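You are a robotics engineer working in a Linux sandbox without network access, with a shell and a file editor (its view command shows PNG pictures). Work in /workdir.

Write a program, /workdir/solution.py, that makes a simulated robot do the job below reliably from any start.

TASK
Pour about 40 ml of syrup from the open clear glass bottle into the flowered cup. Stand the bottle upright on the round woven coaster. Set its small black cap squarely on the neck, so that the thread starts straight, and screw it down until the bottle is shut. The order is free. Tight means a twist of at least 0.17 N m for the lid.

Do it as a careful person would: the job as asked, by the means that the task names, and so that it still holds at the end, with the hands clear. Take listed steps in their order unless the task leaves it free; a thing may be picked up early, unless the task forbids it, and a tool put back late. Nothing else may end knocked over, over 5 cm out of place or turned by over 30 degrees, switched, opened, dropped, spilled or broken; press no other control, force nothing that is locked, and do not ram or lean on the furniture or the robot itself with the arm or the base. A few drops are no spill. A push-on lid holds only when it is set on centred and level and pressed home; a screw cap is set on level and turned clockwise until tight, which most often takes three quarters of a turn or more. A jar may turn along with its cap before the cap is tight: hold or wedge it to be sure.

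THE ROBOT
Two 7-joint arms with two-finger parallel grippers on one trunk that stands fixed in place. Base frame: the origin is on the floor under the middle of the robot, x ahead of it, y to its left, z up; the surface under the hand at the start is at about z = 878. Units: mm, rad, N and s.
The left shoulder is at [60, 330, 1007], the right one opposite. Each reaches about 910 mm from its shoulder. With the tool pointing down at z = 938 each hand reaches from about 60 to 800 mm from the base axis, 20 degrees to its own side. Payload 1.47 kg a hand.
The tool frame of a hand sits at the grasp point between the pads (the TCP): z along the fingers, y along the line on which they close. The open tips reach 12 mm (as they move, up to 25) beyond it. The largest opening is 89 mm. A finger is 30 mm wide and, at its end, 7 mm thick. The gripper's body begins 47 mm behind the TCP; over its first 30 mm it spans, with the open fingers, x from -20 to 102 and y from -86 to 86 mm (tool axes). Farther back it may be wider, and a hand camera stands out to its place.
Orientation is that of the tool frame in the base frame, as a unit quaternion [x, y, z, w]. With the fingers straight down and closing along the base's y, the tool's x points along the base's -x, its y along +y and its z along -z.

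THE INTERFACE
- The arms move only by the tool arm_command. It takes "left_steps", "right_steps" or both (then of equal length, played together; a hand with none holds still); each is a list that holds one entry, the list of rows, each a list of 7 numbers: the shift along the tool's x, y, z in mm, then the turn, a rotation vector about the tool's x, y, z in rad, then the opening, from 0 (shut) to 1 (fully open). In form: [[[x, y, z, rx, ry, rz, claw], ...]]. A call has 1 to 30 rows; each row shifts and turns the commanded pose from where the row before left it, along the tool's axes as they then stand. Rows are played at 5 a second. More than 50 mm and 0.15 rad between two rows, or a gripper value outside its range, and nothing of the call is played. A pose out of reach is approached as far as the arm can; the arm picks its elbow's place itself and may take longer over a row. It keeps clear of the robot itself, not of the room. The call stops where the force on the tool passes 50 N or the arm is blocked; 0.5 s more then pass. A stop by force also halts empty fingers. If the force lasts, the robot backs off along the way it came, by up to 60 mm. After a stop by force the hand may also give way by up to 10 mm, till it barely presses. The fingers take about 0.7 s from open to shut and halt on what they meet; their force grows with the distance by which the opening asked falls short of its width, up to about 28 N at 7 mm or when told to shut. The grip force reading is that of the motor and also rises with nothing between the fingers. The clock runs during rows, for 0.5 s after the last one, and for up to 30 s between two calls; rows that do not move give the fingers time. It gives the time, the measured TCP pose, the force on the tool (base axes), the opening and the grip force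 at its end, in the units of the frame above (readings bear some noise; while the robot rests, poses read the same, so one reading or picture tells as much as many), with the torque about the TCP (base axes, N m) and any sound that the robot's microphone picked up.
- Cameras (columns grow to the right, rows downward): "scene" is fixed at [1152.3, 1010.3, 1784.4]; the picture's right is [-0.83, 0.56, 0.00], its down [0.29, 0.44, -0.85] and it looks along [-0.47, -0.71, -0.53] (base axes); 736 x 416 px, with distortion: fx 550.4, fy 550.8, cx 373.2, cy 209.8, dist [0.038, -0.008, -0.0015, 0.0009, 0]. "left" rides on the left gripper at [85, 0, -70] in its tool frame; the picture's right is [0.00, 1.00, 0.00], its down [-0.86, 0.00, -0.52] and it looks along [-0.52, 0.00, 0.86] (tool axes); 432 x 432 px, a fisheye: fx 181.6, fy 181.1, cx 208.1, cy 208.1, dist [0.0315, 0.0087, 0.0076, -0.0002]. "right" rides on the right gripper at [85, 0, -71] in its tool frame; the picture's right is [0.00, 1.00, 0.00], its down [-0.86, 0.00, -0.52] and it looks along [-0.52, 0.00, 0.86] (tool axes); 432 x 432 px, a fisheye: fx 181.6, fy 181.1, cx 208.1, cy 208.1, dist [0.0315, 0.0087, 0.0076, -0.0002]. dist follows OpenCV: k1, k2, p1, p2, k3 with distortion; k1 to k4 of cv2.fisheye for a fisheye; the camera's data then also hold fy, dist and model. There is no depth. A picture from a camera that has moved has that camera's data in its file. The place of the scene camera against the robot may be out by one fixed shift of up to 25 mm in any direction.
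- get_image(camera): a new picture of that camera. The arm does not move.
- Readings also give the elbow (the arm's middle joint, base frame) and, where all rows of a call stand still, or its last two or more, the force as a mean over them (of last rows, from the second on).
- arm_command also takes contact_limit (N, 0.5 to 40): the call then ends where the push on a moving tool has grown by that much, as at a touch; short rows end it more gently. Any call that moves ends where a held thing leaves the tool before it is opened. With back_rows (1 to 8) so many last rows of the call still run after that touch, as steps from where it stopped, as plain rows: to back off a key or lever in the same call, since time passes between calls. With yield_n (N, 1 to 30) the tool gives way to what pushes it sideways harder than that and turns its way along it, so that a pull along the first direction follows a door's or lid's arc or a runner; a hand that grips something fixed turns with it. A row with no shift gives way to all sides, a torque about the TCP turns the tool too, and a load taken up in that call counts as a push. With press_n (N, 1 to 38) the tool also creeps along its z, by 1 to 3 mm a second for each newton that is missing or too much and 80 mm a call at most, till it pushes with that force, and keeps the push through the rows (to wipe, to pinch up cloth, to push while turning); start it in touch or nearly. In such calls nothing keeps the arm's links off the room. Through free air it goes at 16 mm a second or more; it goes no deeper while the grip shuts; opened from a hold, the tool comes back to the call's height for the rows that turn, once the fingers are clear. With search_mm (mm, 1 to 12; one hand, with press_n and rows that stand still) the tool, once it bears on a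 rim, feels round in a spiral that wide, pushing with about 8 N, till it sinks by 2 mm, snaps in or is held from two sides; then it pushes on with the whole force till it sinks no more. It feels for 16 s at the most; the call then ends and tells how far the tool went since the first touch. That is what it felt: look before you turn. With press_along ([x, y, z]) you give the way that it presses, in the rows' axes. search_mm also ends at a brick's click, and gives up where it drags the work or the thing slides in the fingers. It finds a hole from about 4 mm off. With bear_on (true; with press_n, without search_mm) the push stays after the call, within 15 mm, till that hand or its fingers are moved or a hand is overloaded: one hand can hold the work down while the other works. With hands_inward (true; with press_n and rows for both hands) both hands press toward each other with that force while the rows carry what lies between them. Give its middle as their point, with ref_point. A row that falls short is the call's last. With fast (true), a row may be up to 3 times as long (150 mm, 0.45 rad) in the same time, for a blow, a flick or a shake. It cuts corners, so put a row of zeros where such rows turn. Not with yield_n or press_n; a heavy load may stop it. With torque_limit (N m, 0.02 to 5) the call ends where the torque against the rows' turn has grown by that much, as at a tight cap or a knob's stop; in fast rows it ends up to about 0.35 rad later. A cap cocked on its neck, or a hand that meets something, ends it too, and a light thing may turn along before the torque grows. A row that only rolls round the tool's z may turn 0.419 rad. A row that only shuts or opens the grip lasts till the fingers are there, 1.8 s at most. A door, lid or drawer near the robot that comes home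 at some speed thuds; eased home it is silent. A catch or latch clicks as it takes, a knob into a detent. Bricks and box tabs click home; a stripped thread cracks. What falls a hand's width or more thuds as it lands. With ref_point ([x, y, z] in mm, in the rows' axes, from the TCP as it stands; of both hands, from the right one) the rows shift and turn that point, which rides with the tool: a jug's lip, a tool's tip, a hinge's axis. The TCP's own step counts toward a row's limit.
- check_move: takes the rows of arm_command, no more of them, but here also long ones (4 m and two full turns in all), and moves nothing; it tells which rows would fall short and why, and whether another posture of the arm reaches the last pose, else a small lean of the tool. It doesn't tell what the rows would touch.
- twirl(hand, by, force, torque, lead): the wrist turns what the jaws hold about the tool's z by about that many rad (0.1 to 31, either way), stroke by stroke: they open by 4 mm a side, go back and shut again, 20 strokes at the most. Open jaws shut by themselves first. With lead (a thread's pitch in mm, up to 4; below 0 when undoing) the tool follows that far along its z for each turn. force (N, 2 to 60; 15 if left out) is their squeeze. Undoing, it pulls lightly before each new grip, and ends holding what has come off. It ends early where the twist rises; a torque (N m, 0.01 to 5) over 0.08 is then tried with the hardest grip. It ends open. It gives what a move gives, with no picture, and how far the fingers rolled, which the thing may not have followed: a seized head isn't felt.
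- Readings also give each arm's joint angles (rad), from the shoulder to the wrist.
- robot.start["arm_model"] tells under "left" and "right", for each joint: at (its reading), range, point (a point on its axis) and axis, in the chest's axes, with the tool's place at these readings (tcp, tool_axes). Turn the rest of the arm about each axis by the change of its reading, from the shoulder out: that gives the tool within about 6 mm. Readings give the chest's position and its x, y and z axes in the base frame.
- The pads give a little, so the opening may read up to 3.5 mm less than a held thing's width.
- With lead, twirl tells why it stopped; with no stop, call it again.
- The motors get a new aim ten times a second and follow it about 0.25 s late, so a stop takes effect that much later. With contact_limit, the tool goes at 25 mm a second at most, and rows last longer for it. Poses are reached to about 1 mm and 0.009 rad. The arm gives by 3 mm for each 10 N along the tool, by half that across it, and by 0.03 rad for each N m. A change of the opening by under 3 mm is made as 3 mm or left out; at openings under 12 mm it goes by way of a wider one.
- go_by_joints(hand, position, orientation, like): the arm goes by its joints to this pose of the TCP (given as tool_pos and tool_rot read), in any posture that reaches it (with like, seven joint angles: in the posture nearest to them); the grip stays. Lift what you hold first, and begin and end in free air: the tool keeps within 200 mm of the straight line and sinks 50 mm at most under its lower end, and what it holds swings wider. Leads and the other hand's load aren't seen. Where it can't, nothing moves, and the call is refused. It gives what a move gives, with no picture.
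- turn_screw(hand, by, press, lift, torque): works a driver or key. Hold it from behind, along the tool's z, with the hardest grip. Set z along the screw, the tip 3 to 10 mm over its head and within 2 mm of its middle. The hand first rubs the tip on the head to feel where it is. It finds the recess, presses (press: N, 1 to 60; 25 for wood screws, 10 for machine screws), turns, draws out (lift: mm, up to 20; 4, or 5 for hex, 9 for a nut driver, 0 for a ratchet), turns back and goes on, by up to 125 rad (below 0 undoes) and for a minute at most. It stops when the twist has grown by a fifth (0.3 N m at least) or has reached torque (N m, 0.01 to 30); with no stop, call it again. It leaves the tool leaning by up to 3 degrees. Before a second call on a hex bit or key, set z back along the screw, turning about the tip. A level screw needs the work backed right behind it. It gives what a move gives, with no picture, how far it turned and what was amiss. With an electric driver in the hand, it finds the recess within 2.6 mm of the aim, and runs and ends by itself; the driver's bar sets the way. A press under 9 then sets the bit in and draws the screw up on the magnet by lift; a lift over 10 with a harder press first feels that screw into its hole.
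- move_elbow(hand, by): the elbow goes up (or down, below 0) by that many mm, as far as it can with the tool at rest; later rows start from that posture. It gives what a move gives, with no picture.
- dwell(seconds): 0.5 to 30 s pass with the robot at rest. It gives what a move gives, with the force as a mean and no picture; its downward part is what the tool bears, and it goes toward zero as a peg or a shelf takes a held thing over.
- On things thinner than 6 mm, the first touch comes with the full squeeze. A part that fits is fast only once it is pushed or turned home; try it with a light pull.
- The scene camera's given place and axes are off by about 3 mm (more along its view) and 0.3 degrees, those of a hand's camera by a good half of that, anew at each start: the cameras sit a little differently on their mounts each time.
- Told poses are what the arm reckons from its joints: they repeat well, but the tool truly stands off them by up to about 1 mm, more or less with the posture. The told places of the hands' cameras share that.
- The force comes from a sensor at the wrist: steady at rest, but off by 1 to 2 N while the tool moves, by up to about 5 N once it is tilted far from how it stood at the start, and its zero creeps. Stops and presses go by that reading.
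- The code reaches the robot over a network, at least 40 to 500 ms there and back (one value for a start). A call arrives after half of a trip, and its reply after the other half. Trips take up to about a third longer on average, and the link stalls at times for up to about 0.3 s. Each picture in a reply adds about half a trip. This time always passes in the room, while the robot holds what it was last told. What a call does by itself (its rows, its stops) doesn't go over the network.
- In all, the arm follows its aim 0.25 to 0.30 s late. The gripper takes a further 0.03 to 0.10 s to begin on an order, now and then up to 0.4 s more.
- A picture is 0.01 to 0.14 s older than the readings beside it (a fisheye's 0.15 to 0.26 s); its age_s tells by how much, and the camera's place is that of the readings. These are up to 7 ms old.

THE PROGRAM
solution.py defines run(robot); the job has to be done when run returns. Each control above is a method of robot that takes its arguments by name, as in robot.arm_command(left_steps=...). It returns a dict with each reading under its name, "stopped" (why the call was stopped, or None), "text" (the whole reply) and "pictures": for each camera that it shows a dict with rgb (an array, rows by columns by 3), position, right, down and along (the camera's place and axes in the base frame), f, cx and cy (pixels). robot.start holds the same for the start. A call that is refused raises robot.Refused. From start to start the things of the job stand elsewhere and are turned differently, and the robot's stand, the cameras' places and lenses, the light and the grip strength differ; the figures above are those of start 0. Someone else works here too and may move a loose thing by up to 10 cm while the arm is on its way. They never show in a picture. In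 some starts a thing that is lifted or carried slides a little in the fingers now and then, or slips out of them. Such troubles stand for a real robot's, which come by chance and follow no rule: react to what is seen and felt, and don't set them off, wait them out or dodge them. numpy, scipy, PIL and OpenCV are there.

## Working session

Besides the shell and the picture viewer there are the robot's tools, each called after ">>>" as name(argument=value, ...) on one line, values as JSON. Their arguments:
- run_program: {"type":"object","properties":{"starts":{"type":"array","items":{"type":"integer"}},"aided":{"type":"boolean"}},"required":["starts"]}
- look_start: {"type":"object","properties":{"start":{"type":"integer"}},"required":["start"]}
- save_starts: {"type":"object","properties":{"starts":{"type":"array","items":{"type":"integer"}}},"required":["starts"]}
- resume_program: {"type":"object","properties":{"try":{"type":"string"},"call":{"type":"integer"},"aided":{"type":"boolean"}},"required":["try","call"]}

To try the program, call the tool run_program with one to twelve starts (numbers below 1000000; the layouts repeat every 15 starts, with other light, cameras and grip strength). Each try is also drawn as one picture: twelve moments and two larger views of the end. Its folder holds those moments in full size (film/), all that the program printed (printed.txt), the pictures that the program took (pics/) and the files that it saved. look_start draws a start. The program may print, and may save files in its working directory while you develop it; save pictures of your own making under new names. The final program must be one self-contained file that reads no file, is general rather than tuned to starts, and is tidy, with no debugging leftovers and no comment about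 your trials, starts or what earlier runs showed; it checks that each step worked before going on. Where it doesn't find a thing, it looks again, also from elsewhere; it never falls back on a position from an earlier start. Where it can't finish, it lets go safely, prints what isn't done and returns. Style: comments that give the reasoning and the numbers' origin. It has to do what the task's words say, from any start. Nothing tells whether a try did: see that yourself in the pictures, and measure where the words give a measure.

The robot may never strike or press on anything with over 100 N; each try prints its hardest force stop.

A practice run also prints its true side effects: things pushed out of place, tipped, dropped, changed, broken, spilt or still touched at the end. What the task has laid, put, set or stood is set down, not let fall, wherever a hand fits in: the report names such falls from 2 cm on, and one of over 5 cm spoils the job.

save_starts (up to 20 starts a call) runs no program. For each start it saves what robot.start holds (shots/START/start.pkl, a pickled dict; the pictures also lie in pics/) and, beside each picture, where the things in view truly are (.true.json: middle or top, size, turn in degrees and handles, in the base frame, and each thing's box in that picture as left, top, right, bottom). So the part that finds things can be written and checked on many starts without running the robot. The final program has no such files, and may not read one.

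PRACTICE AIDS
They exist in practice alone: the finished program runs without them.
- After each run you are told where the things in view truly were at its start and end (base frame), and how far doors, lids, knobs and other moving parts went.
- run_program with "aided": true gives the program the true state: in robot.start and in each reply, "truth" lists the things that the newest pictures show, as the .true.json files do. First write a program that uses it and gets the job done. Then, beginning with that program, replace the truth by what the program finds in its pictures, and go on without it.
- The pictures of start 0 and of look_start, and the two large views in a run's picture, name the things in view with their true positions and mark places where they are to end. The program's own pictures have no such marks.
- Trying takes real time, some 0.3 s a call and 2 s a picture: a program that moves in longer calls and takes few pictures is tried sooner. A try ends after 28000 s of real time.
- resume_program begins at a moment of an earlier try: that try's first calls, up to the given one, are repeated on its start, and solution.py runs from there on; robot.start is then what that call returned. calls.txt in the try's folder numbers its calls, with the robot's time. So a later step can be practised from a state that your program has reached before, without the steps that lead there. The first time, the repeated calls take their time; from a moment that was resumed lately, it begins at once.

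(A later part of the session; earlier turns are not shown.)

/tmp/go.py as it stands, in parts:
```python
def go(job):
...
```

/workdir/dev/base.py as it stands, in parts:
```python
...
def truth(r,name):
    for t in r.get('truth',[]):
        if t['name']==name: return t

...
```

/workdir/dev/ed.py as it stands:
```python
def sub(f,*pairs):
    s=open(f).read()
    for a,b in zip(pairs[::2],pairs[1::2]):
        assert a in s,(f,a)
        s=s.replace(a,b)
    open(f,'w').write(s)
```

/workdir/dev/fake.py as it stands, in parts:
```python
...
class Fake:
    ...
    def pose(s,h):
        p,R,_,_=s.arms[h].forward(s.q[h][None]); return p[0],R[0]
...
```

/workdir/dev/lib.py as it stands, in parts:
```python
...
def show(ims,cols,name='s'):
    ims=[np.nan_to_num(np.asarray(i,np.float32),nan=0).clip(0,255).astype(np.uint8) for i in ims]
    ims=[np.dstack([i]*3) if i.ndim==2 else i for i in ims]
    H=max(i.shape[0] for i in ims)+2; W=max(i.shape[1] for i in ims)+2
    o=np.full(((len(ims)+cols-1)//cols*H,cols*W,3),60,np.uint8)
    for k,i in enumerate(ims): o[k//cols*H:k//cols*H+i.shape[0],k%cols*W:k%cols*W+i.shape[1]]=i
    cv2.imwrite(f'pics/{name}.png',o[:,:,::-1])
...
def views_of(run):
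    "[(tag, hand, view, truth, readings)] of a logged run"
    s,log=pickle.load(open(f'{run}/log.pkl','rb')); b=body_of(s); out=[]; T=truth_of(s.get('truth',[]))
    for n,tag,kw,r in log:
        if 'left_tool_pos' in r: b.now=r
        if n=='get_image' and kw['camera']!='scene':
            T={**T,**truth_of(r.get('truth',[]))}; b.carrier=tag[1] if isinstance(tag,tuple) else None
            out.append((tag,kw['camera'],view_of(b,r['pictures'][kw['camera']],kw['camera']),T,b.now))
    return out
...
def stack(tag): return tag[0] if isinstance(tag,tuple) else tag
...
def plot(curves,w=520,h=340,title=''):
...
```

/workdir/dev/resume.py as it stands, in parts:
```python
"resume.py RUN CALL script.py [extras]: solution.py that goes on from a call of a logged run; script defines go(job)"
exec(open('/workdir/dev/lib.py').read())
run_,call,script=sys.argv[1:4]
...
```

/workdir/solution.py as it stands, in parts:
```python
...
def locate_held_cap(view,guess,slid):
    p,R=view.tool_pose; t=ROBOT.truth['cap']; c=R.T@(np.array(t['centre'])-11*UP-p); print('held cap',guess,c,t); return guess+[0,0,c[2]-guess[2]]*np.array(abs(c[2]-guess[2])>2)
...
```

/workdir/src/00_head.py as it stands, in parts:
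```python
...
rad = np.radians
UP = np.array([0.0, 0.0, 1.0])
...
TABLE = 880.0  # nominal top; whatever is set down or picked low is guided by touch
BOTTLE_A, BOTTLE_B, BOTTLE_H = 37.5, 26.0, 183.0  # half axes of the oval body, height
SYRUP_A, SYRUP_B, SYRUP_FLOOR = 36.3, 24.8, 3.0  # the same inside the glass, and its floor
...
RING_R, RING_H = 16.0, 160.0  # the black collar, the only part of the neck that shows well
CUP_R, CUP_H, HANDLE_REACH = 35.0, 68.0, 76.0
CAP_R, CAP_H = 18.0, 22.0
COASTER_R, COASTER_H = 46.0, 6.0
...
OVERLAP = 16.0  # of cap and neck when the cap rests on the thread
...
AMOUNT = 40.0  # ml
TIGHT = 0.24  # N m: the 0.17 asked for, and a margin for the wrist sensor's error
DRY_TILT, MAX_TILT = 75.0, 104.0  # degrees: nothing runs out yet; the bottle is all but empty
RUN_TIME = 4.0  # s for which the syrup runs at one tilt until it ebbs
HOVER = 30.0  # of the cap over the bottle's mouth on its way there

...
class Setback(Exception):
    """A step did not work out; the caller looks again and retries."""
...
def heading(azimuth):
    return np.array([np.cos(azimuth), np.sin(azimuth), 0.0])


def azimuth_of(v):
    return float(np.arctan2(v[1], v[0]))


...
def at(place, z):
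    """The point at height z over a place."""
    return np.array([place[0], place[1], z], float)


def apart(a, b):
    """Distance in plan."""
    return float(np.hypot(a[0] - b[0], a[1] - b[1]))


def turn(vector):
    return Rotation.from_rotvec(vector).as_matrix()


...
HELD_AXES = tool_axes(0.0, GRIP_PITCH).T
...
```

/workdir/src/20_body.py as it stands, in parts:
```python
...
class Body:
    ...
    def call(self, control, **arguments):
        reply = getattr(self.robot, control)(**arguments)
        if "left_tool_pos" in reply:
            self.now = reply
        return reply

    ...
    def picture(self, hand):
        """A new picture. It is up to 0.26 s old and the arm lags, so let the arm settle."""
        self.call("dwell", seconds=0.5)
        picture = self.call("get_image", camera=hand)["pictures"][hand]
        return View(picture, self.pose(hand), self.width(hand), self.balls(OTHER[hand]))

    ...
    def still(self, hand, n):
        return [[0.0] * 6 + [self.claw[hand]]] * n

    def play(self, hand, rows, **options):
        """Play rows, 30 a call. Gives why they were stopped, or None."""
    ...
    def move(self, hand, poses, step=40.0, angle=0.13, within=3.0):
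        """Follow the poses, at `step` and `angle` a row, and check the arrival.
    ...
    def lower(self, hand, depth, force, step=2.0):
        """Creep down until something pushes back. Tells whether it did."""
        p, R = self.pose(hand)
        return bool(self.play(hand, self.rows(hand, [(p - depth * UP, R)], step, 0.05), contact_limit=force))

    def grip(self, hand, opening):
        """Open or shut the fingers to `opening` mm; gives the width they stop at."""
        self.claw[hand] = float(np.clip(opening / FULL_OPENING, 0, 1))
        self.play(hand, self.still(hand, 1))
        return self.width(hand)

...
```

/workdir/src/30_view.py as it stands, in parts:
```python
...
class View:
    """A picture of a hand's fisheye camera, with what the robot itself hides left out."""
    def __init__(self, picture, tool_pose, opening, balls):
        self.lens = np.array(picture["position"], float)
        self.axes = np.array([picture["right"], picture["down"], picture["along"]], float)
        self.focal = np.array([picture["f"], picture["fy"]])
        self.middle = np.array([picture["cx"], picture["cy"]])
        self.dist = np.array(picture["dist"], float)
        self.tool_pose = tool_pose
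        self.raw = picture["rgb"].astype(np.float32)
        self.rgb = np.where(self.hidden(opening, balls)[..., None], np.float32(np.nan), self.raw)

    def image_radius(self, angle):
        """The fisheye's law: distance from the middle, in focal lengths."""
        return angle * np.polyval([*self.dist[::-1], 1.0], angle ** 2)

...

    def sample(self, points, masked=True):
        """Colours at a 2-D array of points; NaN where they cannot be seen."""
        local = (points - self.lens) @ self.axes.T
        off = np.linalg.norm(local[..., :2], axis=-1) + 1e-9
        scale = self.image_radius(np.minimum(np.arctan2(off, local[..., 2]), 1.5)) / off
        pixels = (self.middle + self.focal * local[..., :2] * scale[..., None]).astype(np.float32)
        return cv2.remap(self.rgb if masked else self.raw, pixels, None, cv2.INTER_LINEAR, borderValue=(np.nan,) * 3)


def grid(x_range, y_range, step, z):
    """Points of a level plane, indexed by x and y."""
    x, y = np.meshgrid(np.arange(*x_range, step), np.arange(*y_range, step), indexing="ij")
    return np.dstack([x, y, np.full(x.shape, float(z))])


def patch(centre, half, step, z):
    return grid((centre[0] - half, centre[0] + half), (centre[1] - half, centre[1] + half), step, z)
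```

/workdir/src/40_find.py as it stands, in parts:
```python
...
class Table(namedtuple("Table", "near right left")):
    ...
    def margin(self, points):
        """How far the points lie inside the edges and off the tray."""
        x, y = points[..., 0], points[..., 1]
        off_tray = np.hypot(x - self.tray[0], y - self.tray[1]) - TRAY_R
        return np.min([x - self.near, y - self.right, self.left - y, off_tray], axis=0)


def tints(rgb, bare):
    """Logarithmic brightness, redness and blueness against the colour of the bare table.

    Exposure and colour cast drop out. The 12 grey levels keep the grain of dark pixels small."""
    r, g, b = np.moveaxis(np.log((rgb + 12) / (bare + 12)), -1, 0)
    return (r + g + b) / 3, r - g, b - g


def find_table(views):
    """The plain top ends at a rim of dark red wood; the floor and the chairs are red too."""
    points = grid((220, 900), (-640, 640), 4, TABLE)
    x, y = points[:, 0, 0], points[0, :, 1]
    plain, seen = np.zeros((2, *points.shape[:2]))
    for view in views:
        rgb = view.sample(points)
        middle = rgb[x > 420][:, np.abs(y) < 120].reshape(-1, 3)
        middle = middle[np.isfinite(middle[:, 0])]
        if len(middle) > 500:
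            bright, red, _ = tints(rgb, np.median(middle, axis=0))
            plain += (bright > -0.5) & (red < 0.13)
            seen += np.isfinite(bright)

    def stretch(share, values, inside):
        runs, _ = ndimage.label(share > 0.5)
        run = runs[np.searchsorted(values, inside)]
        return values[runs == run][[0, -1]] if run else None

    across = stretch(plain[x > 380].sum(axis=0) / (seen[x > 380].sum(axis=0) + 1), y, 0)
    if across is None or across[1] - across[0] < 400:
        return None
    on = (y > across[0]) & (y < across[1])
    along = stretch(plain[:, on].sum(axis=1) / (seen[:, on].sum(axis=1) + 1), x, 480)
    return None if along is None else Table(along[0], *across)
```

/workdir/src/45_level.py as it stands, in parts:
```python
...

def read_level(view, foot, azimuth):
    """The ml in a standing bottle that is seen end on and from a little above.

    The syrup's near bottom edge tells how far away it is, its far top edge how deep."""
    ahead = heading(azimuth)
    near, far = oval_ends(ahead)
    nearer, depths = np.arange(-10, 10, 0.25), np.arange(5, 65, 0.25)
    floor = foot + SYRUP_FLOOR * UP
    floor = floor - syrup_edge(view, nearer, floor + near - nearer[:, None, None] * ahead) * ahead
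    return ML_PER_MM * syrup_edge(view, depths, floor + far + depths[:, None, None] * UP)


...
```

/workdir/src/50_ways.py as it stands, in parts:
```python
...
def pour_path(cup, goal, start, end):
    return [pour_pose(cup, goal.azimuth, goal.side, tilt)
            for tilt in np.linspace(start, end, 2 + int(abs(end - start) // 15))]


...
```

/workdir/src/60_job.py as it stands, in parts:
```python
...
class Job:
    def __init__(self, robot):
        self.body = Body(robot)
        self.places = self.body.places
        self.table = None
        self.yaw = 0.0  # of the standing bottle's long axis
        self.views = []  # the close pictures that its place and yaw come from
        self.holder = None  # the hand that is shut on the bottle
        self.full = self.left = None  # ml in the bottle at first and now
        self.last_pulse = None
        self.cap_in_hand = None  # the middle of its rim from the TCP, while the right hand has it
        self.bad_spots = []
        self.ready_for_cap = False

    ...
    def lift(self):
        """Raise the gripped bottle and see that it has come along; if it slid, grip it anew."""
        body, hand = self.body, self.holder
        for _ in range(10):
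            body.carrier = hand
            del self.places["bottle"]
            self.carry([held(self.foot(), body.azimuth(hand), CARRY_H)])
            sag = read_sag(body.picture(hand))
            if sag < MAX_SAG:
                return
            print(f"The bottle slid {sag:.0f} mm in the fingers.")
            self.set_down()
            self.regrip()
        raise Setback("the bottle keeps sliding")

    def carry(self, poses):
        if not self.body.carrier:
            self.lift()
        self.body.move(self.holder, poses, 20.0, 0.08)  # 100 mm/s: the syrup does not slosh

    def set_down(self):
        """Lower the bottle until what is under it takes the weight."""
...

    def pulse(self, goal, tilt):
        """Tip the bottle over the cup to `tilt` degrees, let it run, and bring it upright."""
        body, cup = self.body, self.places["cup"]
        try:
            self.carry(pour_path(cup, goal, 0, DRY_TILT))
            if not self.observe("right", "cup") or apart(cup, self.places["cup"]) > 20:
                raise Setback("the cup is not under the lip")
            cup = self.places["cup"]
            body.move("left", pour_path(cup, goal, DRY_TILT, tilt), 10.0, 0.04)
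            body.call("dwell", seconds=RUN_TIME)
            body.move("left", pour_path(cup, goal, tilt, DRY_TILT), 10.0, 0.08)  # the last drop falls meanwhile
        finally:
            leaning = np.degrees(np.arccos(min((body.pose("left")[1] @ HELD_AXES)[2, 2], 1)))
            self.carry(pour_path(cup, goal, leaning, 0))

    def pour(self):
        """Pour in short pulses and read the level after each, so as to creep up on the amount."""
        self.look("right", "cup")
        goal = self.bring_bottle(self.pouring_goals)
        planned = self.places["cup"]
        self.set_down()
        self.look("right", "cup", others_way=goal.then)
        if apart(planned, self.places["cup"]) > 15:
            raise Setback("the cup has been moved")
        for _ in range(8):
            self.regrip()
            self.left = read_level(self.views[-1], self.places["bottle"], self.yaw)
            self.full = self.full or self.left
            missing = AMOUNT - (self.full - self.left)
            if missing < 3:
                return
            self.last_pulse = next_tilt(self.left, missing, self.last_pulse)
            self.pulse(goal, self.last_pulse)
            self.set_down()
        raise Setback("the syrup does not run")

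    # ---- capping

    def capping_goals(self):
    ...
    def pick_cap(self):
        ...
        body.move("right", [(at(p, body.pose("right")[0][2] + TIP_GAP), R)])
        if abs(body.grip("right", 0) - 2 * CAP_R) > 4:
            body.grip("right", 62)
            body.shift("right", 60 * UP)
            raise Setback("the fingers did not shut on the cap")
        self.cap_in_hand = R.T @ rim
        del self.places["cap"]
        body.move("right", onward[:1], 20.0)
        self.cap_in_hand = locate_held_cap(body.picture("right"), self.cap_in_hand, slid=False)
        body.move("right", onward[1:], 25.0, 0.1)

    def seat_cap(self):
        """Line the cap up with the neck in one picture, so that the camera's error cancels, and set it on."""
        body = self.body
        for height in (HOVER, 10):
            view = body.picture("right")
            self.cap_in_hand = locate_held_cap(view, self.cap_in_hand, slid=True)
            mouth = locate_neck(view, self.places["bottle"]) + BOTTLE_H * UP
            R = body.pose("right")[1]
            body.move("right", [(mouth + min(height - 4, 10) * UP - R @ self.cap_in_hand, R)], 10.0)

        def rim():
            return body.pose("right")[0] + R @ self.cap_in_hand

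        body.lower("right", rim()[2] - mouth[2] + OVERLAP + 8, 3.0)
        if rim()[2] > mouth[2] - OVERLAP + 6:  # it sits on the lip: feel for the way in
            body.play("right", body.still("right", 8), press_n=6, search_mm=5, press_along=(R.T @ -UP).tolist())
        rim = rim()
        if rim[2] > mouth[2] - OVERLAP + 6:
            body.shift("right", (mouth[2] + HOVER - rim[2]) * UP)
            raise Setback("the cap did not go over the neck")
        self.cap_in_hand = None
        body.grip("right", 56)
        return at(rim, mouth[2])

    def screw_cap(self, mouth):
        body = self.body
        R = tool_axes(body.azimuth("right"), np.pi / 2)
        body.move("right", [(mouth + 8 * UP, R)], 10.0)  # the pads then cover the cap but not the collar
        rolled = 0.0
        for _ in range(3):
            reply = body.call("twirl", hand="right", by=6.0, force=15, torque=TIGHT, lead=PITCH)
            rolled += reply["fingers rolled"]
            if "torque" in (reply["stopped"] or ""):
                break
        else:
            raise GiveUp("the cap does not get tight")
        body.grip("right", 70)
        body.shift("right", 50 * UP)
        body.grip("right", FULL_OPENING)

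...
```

View /workdir/pics/s.png

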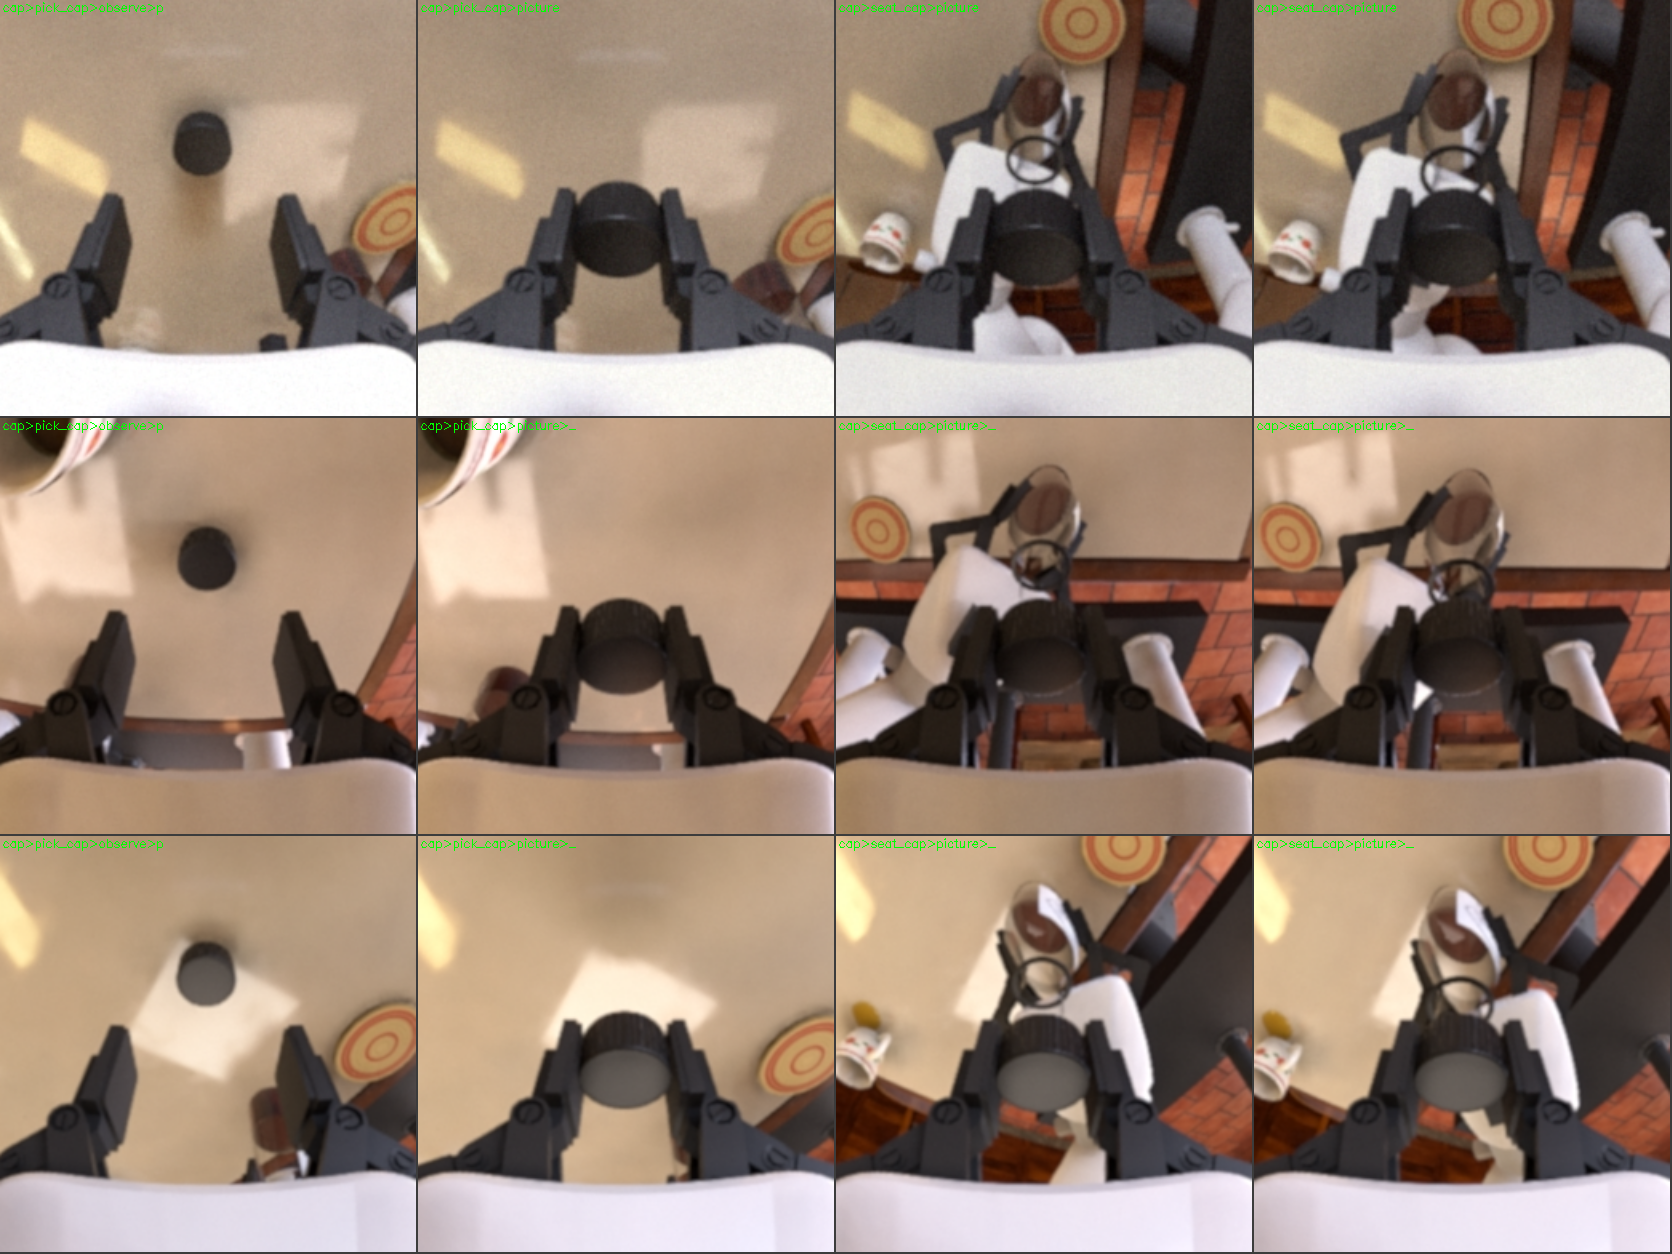

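```bash
cd /workdir; cat > /tmp/e.py <<'E'
exec(open('/workdir/dev/ed.py').read())
s=open('src/30_view.py').read(); a=s.index('    def sample('); b=s.index('def grid(')
open('src/30_view.py','w').write(s[:a]+'''    def sample(self, points, masked=True):
        """Colours at an array of points; NaN where they cannot be seen."""
        local = (points.reshape(-1, points.shape[-2], 3) - self.lens).astype(np.float32) @ self.axes.T
        off = np.hypot(local[..., 0], local[..., 1]) + 1e-6
        scale = self.image_radius(np.minimum(np.arctan2(off, local[..., 2]), 1.5)) / off
        pixels = (self.middle + self.focal * local[..., :2] * scale[..., None]).astype(np.float32)
        colours = cv2.remap(self.rgb if masked else self.raw, pixels, None, cv2.INTER_LINEAR, borderValue=(np.nan,) * 3)
        return colours.reshape(points.shape)

    def tints(self, points):
        return tints(self.sample(points))

    def pixel_size(self, points):
        """The mm that a pixel covers at the points."""
        return np.linalg.norm(points - self.lens, axis=-1, keepdims=True) / self.focal[0]


def tints(rgb):
    """Logarithmic brightness, redness and blueness.

    Exposure and colour cast drop out of their differences. The 12 grey levels keep the
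    grain of dark pixels small."""
    r, g, b = np.moveaxis(np.log(rgb + 12), -1, 0)
    return np.array([(r + g + b) / 3, r - g, b - g])


'''+s[b:])
sub('src/30_view.py','''[picture["right"], picture["down"], picture["along"]], float)''','''[picture["right"], picture["down"], picture["along"]], np.float32)''',
'''self.dist = np.array(picture["dist"], float)''','''self.dist = np.array(picture["dist"], np.float32)''','''np.polyval([*self.dist[::-1], 1.0], angle ** 2)''','''(1 + angle ** 2 * np.polyval(self.dist[::-1], angle ** 2))''')
s=open('src/40_find.py').read(); a=s.index('def tints('); b=s.index('def find_table')
open('src/40_find.py','w').write(s[:a]+s[b:])
sub('src/40_find.py','tints(rgb, np.median(middle, axis=0))','tints(rgb) - tints(np.median(middle, axis=0))[:, None, None]')
E
python3 /tmp/e.py; cat > dev/data.py <<'E'
"data.py: caches the views of all logged runs as /tmp/views/RUN.pkl"
exec(open('/workdir/dev/lib.py').read())
os.makedirs('/tmp/views',exist_ok=True)
for run in sorted(glob.glob('runs/0*')):
    n=os.path.basename(run); out=f'/tmp/views/{n}.pkl'
    if n<'008' or n[:3] in('011','012','013','014','015','016') or os.path.exists(out) or not os.path.exists(run+'/log.pkl'): continue
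    try: V=views_of(run)
    except Exception as e: print(n,e); continue
    L=[]
    for tag,h,v,T,now in V:
        d=dict(v.__dict__); d['mask']=np.isnan(d.pop('rgb')[...,0]); d['raw']=d['raw'].astype(np.uint8); L.append((stack(tag).replace('>_call','').replace('>picture',''),h,d,T,now['time'],tag))
    pickle.dump(L,open(out,'wb')); print(n,len(L))
E
cat >> dev/lib.py <<'E'
def load(pattern='*'):
    "yields (run, table, [(stack, hand, view, truth, time, tag)])"
    for f in sorted(glob.glob(f'/tmp/views/{pattern}.pkl')):
        L=[]
        for s,h,d,*rest in pickle.load(open(f,'rb')):
            v=View.__new__(View); v.__dict__.update(d); v.raw=v.raw.astype(np.float32); v.rgb=np.where(d['mask'][...,None],np.float32(np.nan),v.raw); L.append((s,h,v,*rest))
        if len(L)>=2: yield os.path.basename(f)[:-4],find_table([x[2] for x in L[:2]]),L
E
python3 dev/data.py; cat > /tmp/a.py <<'E'
exec(open('/workdir/dev/lib.py').read())
C=[[],[],[],[],[],[]]; U=[]
for run,table,L in load():
    for s,h,v,T,t,tag in L:
        if 'coaster' in T and s.startswith(('survey','stand_on_coaster>look')):
            c=at(T['coaster']['centre'],TABLE+6); r=np.arange(0,70,1.); H=np.array([heading(a) for a in np.arange(0,6.28,0.2)])
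            x=v.tints(c+r[:,None,None]*H)
            if np.isfinite(x).all():
                x=np.median(x,axis=2); x-=x[:,-1:]
                for k in range(3): C[k].append((r,x[k]))
        if 'cup' in T and s.startswith(('survey','pour>look')):
            c=at(T['cup']['centre'],TABLE); z=np.arange(-15,90,1.); az=azimuth_of(v.lens-c); H=np.array([heading(az+a) for a in np.arange(-1.1,1.11,0.05)])
            P=c+z[:,None,None]*UP+(28+7*z/68)[:,None,None]*H; x=v.tints(P)
            if np.isfinite(x).all():
                U.append(cv2.resize(v.sample(P)[::-1],None,fx=2,fy=2)); x=np.mean(x,axis=2); x-=x[:,:1]
                for k in range(3): C[3+k].append((z,x[k]))
show(U,15); a=cv2.imread('pics/s.png'); show([plot(c,title=t) for c,t in zip(C,['coaster bright','red','blue','cup bright','red','blue'])],3); b=cv2.imread('pics/s.png')
o=np.zeros((a.shape[0]+b.shape[0],max(a.shape[1],b.shape[1]),3),np.uint8); o[:a.shape[0],:a.shape[1]]=a; o[a.shape[0]:,:b.shape[1]]=b; cv2.imwrite('pics/s.png',o)
E
python3 /tmp/a.py
```

```text
008_start0 2
008_start1 7
008_start2 2
009_start6 29
010_start1 49
010_start13 37
```

View /workdir/pics/s.png

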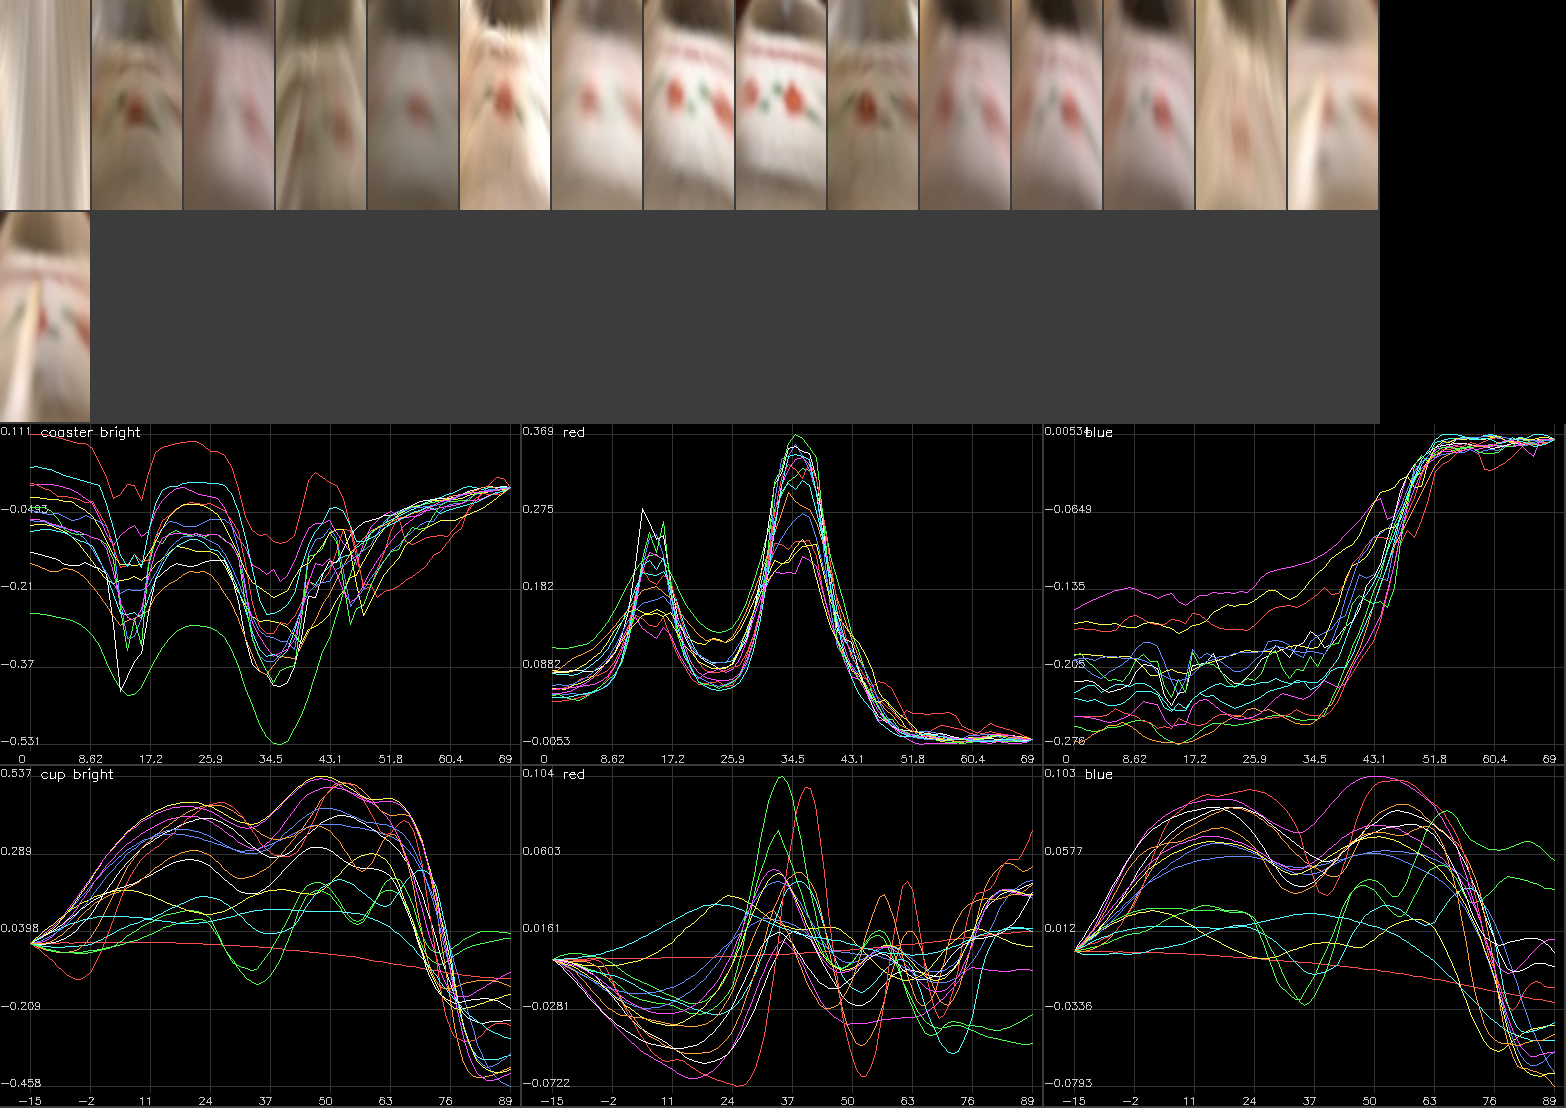

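```bash
cd /workdir; cat > src/42_looks.py <<'E'


# Each thing is found by trying places and grading how well the picture has the edges
# and colours that the thing would show there. Places are arrays of n by 3, grades run
# from about 0 to 1, and the contrasts that count as full are those of dim pictures.

def graded(contrast, full):
    """Mean grade of each row of probes. Up to a third of them may be hidden without loss."""
    grades = np.clip(contrast / full, -0.4, 1)
    return np.nansum(grades, axis=-1) / np.maximum(np.isfinite(grades).sum(axis=-1), 0.67 * grades.shape[-1])


def spokes(angles):
    return np.stack([np.cos(angles), np.sin(angles), np.zeros_like(angles)], axis=-1)


ROUND = spokes(rad(np.arange(0, 360, 15)))


def oval(a, b, yaw, height):
    return ROUND * [a, b, 0] @ turn(UP * yaw).T + height * UP


def facing(view, places, spread, count):
    """Level directions from each place, fanned out round the one to the camera."""
    to_lens = view.lens - places
    return spokes(np.arctan2(to_lens[:, 1:2], to_lens[:, :1]) + np.linspace(-spread, spread, count))


def across_outline(view, places, shape, slack, angles=np.arange(0, 360, 20)):
    """Tints inside and outside the outline of a convex shape (its corners, from its place).

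    The angles say where on the outline: 0 is its foot, 180 its top."""
    middle = shape.mean(axis=0)
    ray = places + middle - view.lens
    distance = np.linalg.norm(ray, axis=1, keepdims=True)
    ray = ray / distance
    right = np.cross(ray, UP + 1e-6)
    right /= np.linalg.norm(right, axis=1, keepdims=True)
    outward = np.sin(rad(angles))[:, None] * right[:, None] + np.cos(rad(angles))[:, None] * np.cross(ray, right)[:, None]
    seen_at = (outward @ (shape - middle).T) / (distance + ray @ (shape - middle).T)[:, None]
    corners = places[:, None] + shape[np.argmax(seen_at, axis=2)]
    # Points between the corners cover the straight sides.
    points = np.hstack([corners, (corners[:, 1:] + corners[:, :-1]) / 2])
    step = np.hstack([outward, (outward[:, 1:] + outward[:, :-1]) / 2]) * (slack + 1.3 * view.pixel_size(points))
    return view.tints(points - step), view.tints(points + step)


def cap_shape(axis=UP):
    """The cap on the table, with its axis upright or level."""
    across = np.cross(axis, [0.1, 0.2, 1.0] if axis[2] < 0.5 else [1.0, 0, 0])
    rim = CAP_R * Rotation.from_rotvec(rad(np.arange(0, 360, 10))[:, None] * axis).apply(across / np.linalg.norm(across))
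    shape = np.vstack([rim + axis * CAP_H / 2, rim - axis * CAP_H / 2])
    return shape - shape[:, 2].min() * UP


def grade_cap(view, places, slack, axis=UP):
    """Black all round against the table."""
    inside, outside = across_outline(view, places, cap_shape(axis), slack)
    return graded(outside[0] - inside[0] - np.maximum(inside[1] - outside[1], 0), 0.7)


def grade_coaster(view, places, slack):
    """A red ring of 35 mm radius on straw yellow."""
    straw, ring, table = (view.tints(places[:, None] + COASTER_H * UP + r * ROUND) for r in (24, 35, 52))
    return (graded(ring[1] - straw[1], 0.3) + graded(ring[1] - table[1], 0.35) + graded(table[2] - straw[2], 0.15)) / 3


def cup_wall(view, places, height):
    """Tints along the near side of the cup at a height; it tapers to 28 mm at the foot."""
    radius = 28 + (CUP_R - 28) * height / CUP_H
    return view.tints(places[:, None] + height * UP + radius * facing(view, places, rad(70), 15))


def cup_features(view, places, slack):
    rim = places[:, None] + CUP_H * UP
    gap = slack + 1.3 * view.pixel_size(rim)
    edge, hollow = (view.tints(rim + r * ROUND) for r in (CUP_R - 1.5, CUP_R - 3 - 2 * gap))
    foot, flowers, band, line, top = (cup_wall(view, places, h) for h in (15, 36, 50, 59, 66))
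    inside, outside = across_outline(view, places, np.vstack([oval(28, 28, 0, 0), oval(CUP_R, CUP_R, 0, CUP_H)]), slack)
    return np.array([graded(edge[0] - hollow[0], 0.3),
                     3 * graded(np.maximum(flowers[1] - np.maximum(foot[1], band[1]), 0), 0.2),
                     graded(line[1] - (band[1] + top[1]) / 2, 0.06),
                     graded(inside[0] - outside[0], 0.25), graded(inside[2] - outside[2], 0.06)])


def grade_cup(view, places, slack):
    return np.array([0.4, 0.2, 0.1, 0.2, 0.1]) @ np.minimum(cup_features(view, places, slack), 1)


def grade_collar(view, places, slack, masked=True):
    """A thin black ring, darker than both sides."""
    middle = places[:, None] + RING_H * UP
    gap = 2 + slack + 1.3 * view.pixel_size(middle)
    ring, within, without = (tints(view.sample(middle + (RING_R + more) * ROUND, masked))[0] for more in (0, -gap, gap))
    return graded(np.minimum(within, without) - ring, 0.5)


def grade_body(view, places, slack, yaw, depth=30):
    syrup = np.vstack([oval(SYRUP_A, SYRUP_B, yaw, SYRUP_FLOOR), oval(SYRUP_A, SYRUP_B, yaw, SYRUP_FLOOR + depth)])
    inside, outside = across_outline(view, places, syrup, slack, np.arange(-100, 101, 12.5))
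    return graded(outside[0] - inside[0], 0.6)
E
cat > dev/v1.py <<'E'
exec(open('/workdir/dev/lib.py').read())
def peaks(score,P,n=4):
    S=score.reshape(P.shape[:2]); m=(S==ndimage.maximum_filter(S,7)); idx=np.argsort(-S[m])[:n]; return P[m][idx]
def refine(f,p):
    for half,step,slack in ((6,2,1),(2,.5,0)):
        P=patch(p,half+step/2,step,TABLE).reshape(-1,3)+[step/2,step/2,0]; s=f(P,slack); p=P[np.argmax(s)]
    return p,s.max()
G={'cap':grade_cap,'coaster':grade_coaster,'cup':grade_cup}
for run,table,L in load():
    V=[x[2] for x in L[:2]]; T=L[1][3]
    P=grid((table.near,table.near+640),(table.right,table.left),6,TABLE)
    for name,g in G.items():
        t0=time.time()
        S=np.array([g(v,P.reshape(-1,3),2.5) for v in V]); f=lambda Q,sl: np.max([g(v,Q,sl) for v in V],axis=0)
        s=np.where(table.margin(P.reshape(-1,3))>20,S.max(axis=0),-1); R=[refine(f,p) for p in peaks(s,P)]
        print(run,name,f'{time.time()-t0:.1f}s',' '.join(f"{apart(p,T[name]['centre']):.0f}:{sc:.2f}({min((apart(p,T[k]['centre']),k) for k in T)[1][:3]})" for p,sc in R), [round(float(g(v,at(T[name]['centre'],TABLE)[None],0)[0]),2) for v in V])
E
python3 dev/v1.py
```

```text
008_start0 cap 0.4s 6:1.00(cap) 383:0.51(bot) 446:0.47(bot) 365:0.33(cup) [0.66, 0.83]
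008_start0 coaster 0.1s 2:0.83(coa) 387:0.18(bot) 578:0.17(bot) 592:0.24(bot) [0.6, 0.81]
008_start0 cup 0.5s 1:0.58(cup) 518:0.37(bot) 612:0.31(bot) 560:0.39(bot) [0.55, 0.13]
008_start1 cap 0.2s 6:1.00(cap) 146:0.51(cup) 100:0.54(bot) 67:0.43(bot) [0.82, 0.77]
008_start1 coaster 0.1s 4:0.87(coa) 615:0.27(cup) 326:0.25(bot) 299:0.23(cup) [0.84, 0.62]
008_start1 cup 0.5s 5:0.54(cup) 297:0.41(cup) 344:0.34(cup) 356:0.33(cup) [0.48, 0.45]
008_start2 cap 0.2s 9:1.00(cap) 9:1.00(cap) 214:0.46(bot) 422:0.40(cup) [0.66, 0.8]
008_start2 coaster 0.1s 2:0.89(coa) 551:0.24(cup) 526:0.21(bot) 472:0.19(bot) [0.51, 0.82]
008_start2 cup 0.6s 5:0.52(cup) 557:0.42(bot) 414:0.37(bot) 399:0.36(bot) [0.32, 0.47]
009_start6 cap 0.3s 2:1.00(cap) 100:0.66(bot) 74:0.54(bot) 455:0.44(cup) [0.97, 0.74]
009_start6 coaster 0.1s 3:0.97(coa) 235:0.26(bot) 441:0.22(cap) 186:0.18(bot) [0.94, 0.77]
009_start6 cup 0.5s 8:0.60(cup) 525:0.42(cap) 57:0.37(cup) 355:0.36(cup) [0.53, 0.46]
010_start1 cap 0.4s 6:1.00(cap) 6:1.00(cap) 155:0.51(cup) 98:0.57(bot) [0.85, 0.76]
010_start1 coaster 0.1s 5:0.90(coa) 331:0.27(bot) 566:0.25(cup) 307:0.22(cup) [0.89, 0.73]
010_start1 cup 0.5s 4:0.59(cup) 326:0.38(coa) 375:0.33(cup) 356:0.31(cup) [0.51, 0.52]
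010_start13 cap 0.3s 6:1.00(cap) 6:1.00(cap) 163:0.45(bot) 123:0.48(bot) [0.78, 0.8]
010_start13 coaster 0.1s 2:0.93(coa) 588:0.22(cup) 295:0.23(bot) 488:0.20(bot) [0.6, 0.91]
010_start13 cup 0.4s 5:0.56(cup) 77:0.36(cup) 486:0.33(bot) 454:0.37(cup) [0.29, 0.44]
```

```bash
cd /workdir; cat > /tmp/e.py <<'E'
exec(open('/workdir/dev/ed.py').read())
sub('src/00_head.py','''DRY_TILT, MAX_TILT = 75.0, 104.0  # degrees: nothing runs out yet; the bottle is all but empty
RUN_TIME = 4.0  # s for which the syrup runs at one tilt until it ebbs
''','''DRY_TILT = 75.0  # degrees: nothing runs out yet
RUN_TIME = 4.0  # s in which the syrup ebbs at one tilt
# On its broad side the bottle keeps back what lies behind its shoulder: nothing at
# this tilt, and so many ml more for each degree less.
EMPTY_TILT, ML_PER_DEGREE = 103.5, 9.0
''')
s=open('src/60_job.py').read()
def cut(s,a,b,new): i=s.index(a); j=s.index(b,i); return s[:i]+new+s[j:]
s=s.replace('MAX_TILT','EMPTY_TILT').replace('self.last_pulse = None','self.tilt = None  # that the last pulse reached\n        self.lag = 0.0  # degrees by which the syrup runs later than reckoned')
s=s.replace('''            body.call("dwell", seconds=RUN_TIME)
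''','''            self.tilt = self.leaning()
            body.call("dwell", seconds=RUN_TIME)
''').replace('''            leaning = np.degrees(np.arccos(min((body.pose("left")[1] @ HELD_AXES)[2, 2], 1)))
            self.carry(pour_path(cup, goal, leaning, 0))
''','''            self.carry(pour_path(cup, goal, self.leaning(), 0))
''').replace('''    def pulse(self''','''    def leaning(self):
        return np.degrees(np.arccos(min((self.body.pose("left")[1] @ HELD_AXES)[2, 2], 1)))

    def pulse(self''')
s=cut(s,'''            self.left = read_level(''','''            self.set_down()
        raise Setback("the syrup''','''            left = read_level(self.views[-1], self.places["bottle"], self.yaw)
            self.full = self.full or left
            if self.tilt:
                self.lag += 0.6 * (self.tilt - (EMPTY_TILT - left / ML_PER_DEGREE) - self.lag)
            print(f"{self.full - left:.1f} ml poured", round(left, 1), self.tilt, round(self.lag, 2))
            self.tilt, missing = None, AMOUNT - (self.full - left)
            if missing < 3:
                return
            # The arm misses a tilt by up to half a degree, so aim a little short.
            keep = left - missing + 1 + missing / 5
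            self.pulse(goal, EMPTY_TILT + self.lag - keep / ML_PER_DEGREE)
''')
s=s.replace("self.full = self.left = None  # ml in the bottle at first and now","self.full = None  # ml in the bottle at first")
s=s.replace('''        self.cap_in_hand = locate_held_cap(body.picture("right"), self.cap_in_hand, slid=False)
''','''        body.picture("right")
''')
s=cut(s,'    def seat_cap(self)','    def screw_cap(','''    def seat_cap(self):
        """Set the cap over the neck and let go. Gives the middle of the bottle's mouth.

        The camera sees the collar where it saw the cap, so its own error cancels. The
        cap may have slid in the fingers, so its height is felt: first off centre, where
        it must meet the lip."""
        body = self.body
        mouth = locate_neck(body.picture("right"), self.places["bottle"]) + BOTTLE_H * UP
        R = body.pose("right")[1]
        over = mouth - R @ self.cap_in_hand
        body.move("right", [(over + 20 * UP + 9 * R[:, 1], R)], 10.0)
        if not body.lower("right", 32, 3.0):
            body.move("right", [(over + HOVER * UP, R)], 10.0)
            raise Setback("the cap did not meet the lip")
        lip = body.pose("right")[0][2]
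        body.move("right", [(over + 9 * R[:, 1] + (lip + 5 - over[2]) * UP, R), (at(over, lip + 5), R)], 4.0, within=1.0)

        def sunk():
            return lip - body.pose("right")[0][2] > OVERLAP / 2

        body.lower("right", OVERLAP + 13, 7.0)
        if not sunk():  # there is hardly more than 1 mm of play: feel for the way in
            body.play("right", body.still("right", 8), press_n=7, search_mm=5, press_along=(R.T @ -UP).tolist())
        if not sunk():
            body.move("right", [(at(over, lip + HOVER), R)], 10.0)
            raise Setback("the cap did not go over the neck")
        mouth = at(body.pose("right")[0] + R @ self.cap_in_hand, mouth[2])
        self.cap_in_hand = None
        body.grip("right", 56)
        return mouth

''')
s=s.replace('''body.move("right", [(mouth + 8 * UP, R)], 10.0)  #''','''body.move("right", [(mouth + 8 * UP, R)], 10.0, within=1.2)  #''')
open('src/60_job.py','w').write(s)
E
python3 /tmp/e.py; cat > dev/aid1.py <<'E'

def find_things(views,table,near):
    T=ROBOT.truth
    return {n:at(T[n]['centre'],TABLE) for n in near if n in T}
def fit_bottle(views,table,near,y): t=ROBOT.truth['bottle']; return at(t['centre'],TABLE),rad(t['yaw'])
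def locate_neck(view,near): t=ROBOT.truth['bottle']; return at(t['centre'],TABLE)
E
sed -i 's/ahead = heading(azimuth)$/ahead = heading(yaw) * np.sign(heading(yaw) @ (foot - view.lens))/; s/def read_level(view, foot, azimuth)/def read_level(view, foot, yaw)/' src/45_level.py; cat src/45_level.py | sed -n 22,40p; sed -n 1,84p dev/fake.py
```

```text
def read_level(view, foot, yaw):
    """The ml in a standing bottle that is seen end on and from a little above.

    The syrup's near bottom edge tells how far away it is, its far top edge how deep."""
    ahead = heading(yaw) * np.sign(heading(yaw) @ (foot - view.lens))
    near, far = oval_ends(ahead)
    nearer, depths = np.arange(-10, 10, 0.25), np.arange(5, 65, 0.25)
    floor = foot + SYRUP_FLOOR * UP
    floor = floor - syrup_edge(view, nearer, floor + near - nearer[:, None, None] * ahead) * ahead
    return ML_PER_MM * syrup_edge(view, depths, floor + far + depths[:, None, None] * UP)


def read_sag(view):
    """How far the upright bottle has slid down in the hand whose camera this is."""
    p, R = view.tool_pose
    near, _ = oval_ends(R @ HELD_AXES[:, 0])
    sags = np.arange(-10, 60, 0.25)
    return syrup_edge(view, sags, p + R @ HELD_FOOT + near + (SYRUP_FLOOR - sags[:, None, None]) * UP)
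exec(open('/workdir/dev/lib.py').read())
CAPS={2:(630,-200),5:(530,-100),11:(630,-300),14:(580,-150)}
class Refused(Exception): pass
class Fake:
    Refused=Refused
    def __init__(s,i,seed=0):
        st,V,T=shot(i); s.table=find_table(V); s.start=st; b=body_of(st); s.arms=b.arms
        s.q={h:b.joints(h) for h in HANDS}; s.w={h:89. for h in HANDS}; s.t=0; s.pics=0; s.calls=0
        s.P={n:at(t['centre'],TABLE) for n,t in T.items()}; s.yaw=rad(T['bottle']['yaw'])
        if 'cap' not in s.P: s.P['cap']=at(CAPS[i%15],TABLE)
        rng=np.random.default_rng(seed*100+i); s.moved=None
        if seed:
            for _ in range(200):
                n=rng.choice(list(s.P)); p=s.P[n]+heading(rng.uniform(0,7))*rng.uniform(50,100)
                if s.table.margin(p)>45 and all(apart(p,s.P[m])>100 for m in s.P if m!=n) and min(apart(p,a.shoulder) for a in s.arms.values())<{'cap':640}.get(n,875):
                    s.P[n]=p; s.moved=n; break
            s.yaw+=rng.uniform(-1.5,1.5)
        s.hold=None; s.grasps=0; s.hascap=False
    def pose(s,h):
        p,R,_,_=s.arms[h].forward(s.q[h][None]); return p[0],R[0]
    def reply(s,**k):
        s.calls+=1; d=dict(stopped=None,text='',time=s.t)
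        for h in HANDS:
            p,R=s.pose(h); d[h+'_tool_pos']=p; d[h+'_tool_rot']=Rotation.from_matrix(R).as_quat(); d[h+'_joint angles']=s.q[h]; d[h+'_grip_width']=s.w[h]
        d.update(k); return d
    def follow(s,h,rows):
        p,R=s.pose(h); q=s.q[h][None]; ok=True
        for r in rows:
            p1=p+R@r[:3]; R1=R@turn(r[3:6])
            for pp,RR in in_steps((p,R),[(p1,R1)],30,0.12):
                q,re=s.arms[h].solve(pp,RR,q,10,0.02); ok&=bool(re[0])
            p,R=p1,R1
        return q[0],ok
    def check_move(s,**k):
        h='left' if 'left_steps' in k else 'right'
        return dict(text='ok' if s.follow(h,k[h+'_steps'][0])[1] else 'would fall short')
    def arm_command(s,contact_limit=None,press_n=None,**k):
        h='left' if 'left_steps' in k else 'right'; rows=k[h+'_steps'][0]; s.t+=len(rows)*.2+.5; stop=None
        p,R=s.pose(h)
        if contact_limit:
            z=TABLE+GRIP_H if s.hold and s.hold[0]==h else (TABLE+23+(R[2,0]**2>.01)*3 if p[2]<1000 else TABLE+183-16+26)
            rows=[[*(R.T@(UP*(z-p[2]))),0,0,0,rows[0][6]]]; stop='touch'
        if press_n: rows=[[*(R.T@(UP*-26)),0,0,0,rows[0][6]]]
        s.q[h],ok=s.follow(h,rows); p,R=s.pose(h); claw=rows[-1][6]*89
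        if s.hold and s.hold[0]==h:
            s.P['bottle']=at(p+R@HELD_FOOT,TABLE); s.yaw=azimuth_of(R[:,1])+s.hold[1]
            if claw>0: s.hold=None; s.w[h]=claw
        elif claw==0 and s.w[h]>36:
            if apart(p+R@HELD_FOOT,s.P['bottle'])<10 and p[2]<1000:
                s.hold=(h,s.yaw-azimuth_of(R[:,1])); s.w[h]=2*np.hypot(37.5*np.cos(s.hold[1]),26*np.sin(s.hold[1])); s.grasps+=1; s.ws=getattr(s,'ws',[])+[(h[0],int(s.w[h]))]
            else: s.w[h]=35.3; s.cappitch=int(round(np.degrees(np.arcsin(min(1,-R[2,2])))))
        elif claw>0: s.w[h]=claw
        return s.reply(stopped=stop)
    def go_by_joints(s,hand,position,orientation,like):
        q,ok=s.arms[hand].solve(np.array(position),Rotation.from_quat(orientation).as_matrix(),np.array([like]),20,0.02)
        if not ok[0]: raise Refused()
        s.q[hand]=q[0]; s.t+=6; return s.reply()
    def dwell(s,seconds): s.t+=seconds; return s.reply()
    def twirl(s,**k): s.t+=35; return s.reply(stopped='torque',**{'fingers rolled':4.5})
def picture(b,hand):
    v=Dummy(); p,R=b.pose(hand); v.lens=p+R@LENS; F.pics+=1; F.t+=1; return v
Body.picture=picture
find_table_real=find_table
import traceback
_init=Setback.__init__
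def _i(self,msg):
    st=[f.name for f in traceback.extract_stack() if f.filename.startswith('src/')][2:]
    _init(self,'>'.join(st[:4])+':'+msg[:25]); TR.append('>'.join(st[:4]))
Setback.__init__=_i; TR=[]
def run_one(i,seed):
    global F,find_table,find_things,fit_bottle,read_level,next_tilt,locate_held_cap,locate_neck,print
    find_table=find_table_real; F=Fake(i,seed); find_table=lambda v:F.table
    find_things=lambda v,t,near:{n:F.P[n].copy() for n in near}
    fit_bottle=lambda v,t,near,y:(F.P['bottle'].copy(),F.yaw)
    lv=iter([110,90,70,70,70,70,70,70]); read_level=lambda *a:next(lv)
    next_tilt=lambda *a:98.; locate_held_cap=lambda v,c,slid:c; locate_neck=lambda v,p:F.P['bottle'].copy()
    msgs=[]; import builtins; print=lambda *a:msgs.append(' '.join(map(str,a))); t=time.time()
    try: run(F)
    except (GiveUp,Setback) as e: msgs.append('GIVEUP '+str(e))
    print=builtins.print
    print(i,seed,F.moved,'cpu %.0f sim %.0f pics %d'%(time.time()-t,F.t,F.pics),getattr(F,'ws',0),getattr(F,'cappitch',0),list(dict.fromkeys(TR)),'GIVEUP' if msgs and 'GIVEUP' in msgs[-1] else '',flush=True); TR.clear()
if __name__=='__main__':
    for seed in eval(sys.argv[2]):
        for i in eval(sys.argv[1]): run_one(i,seed)
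```

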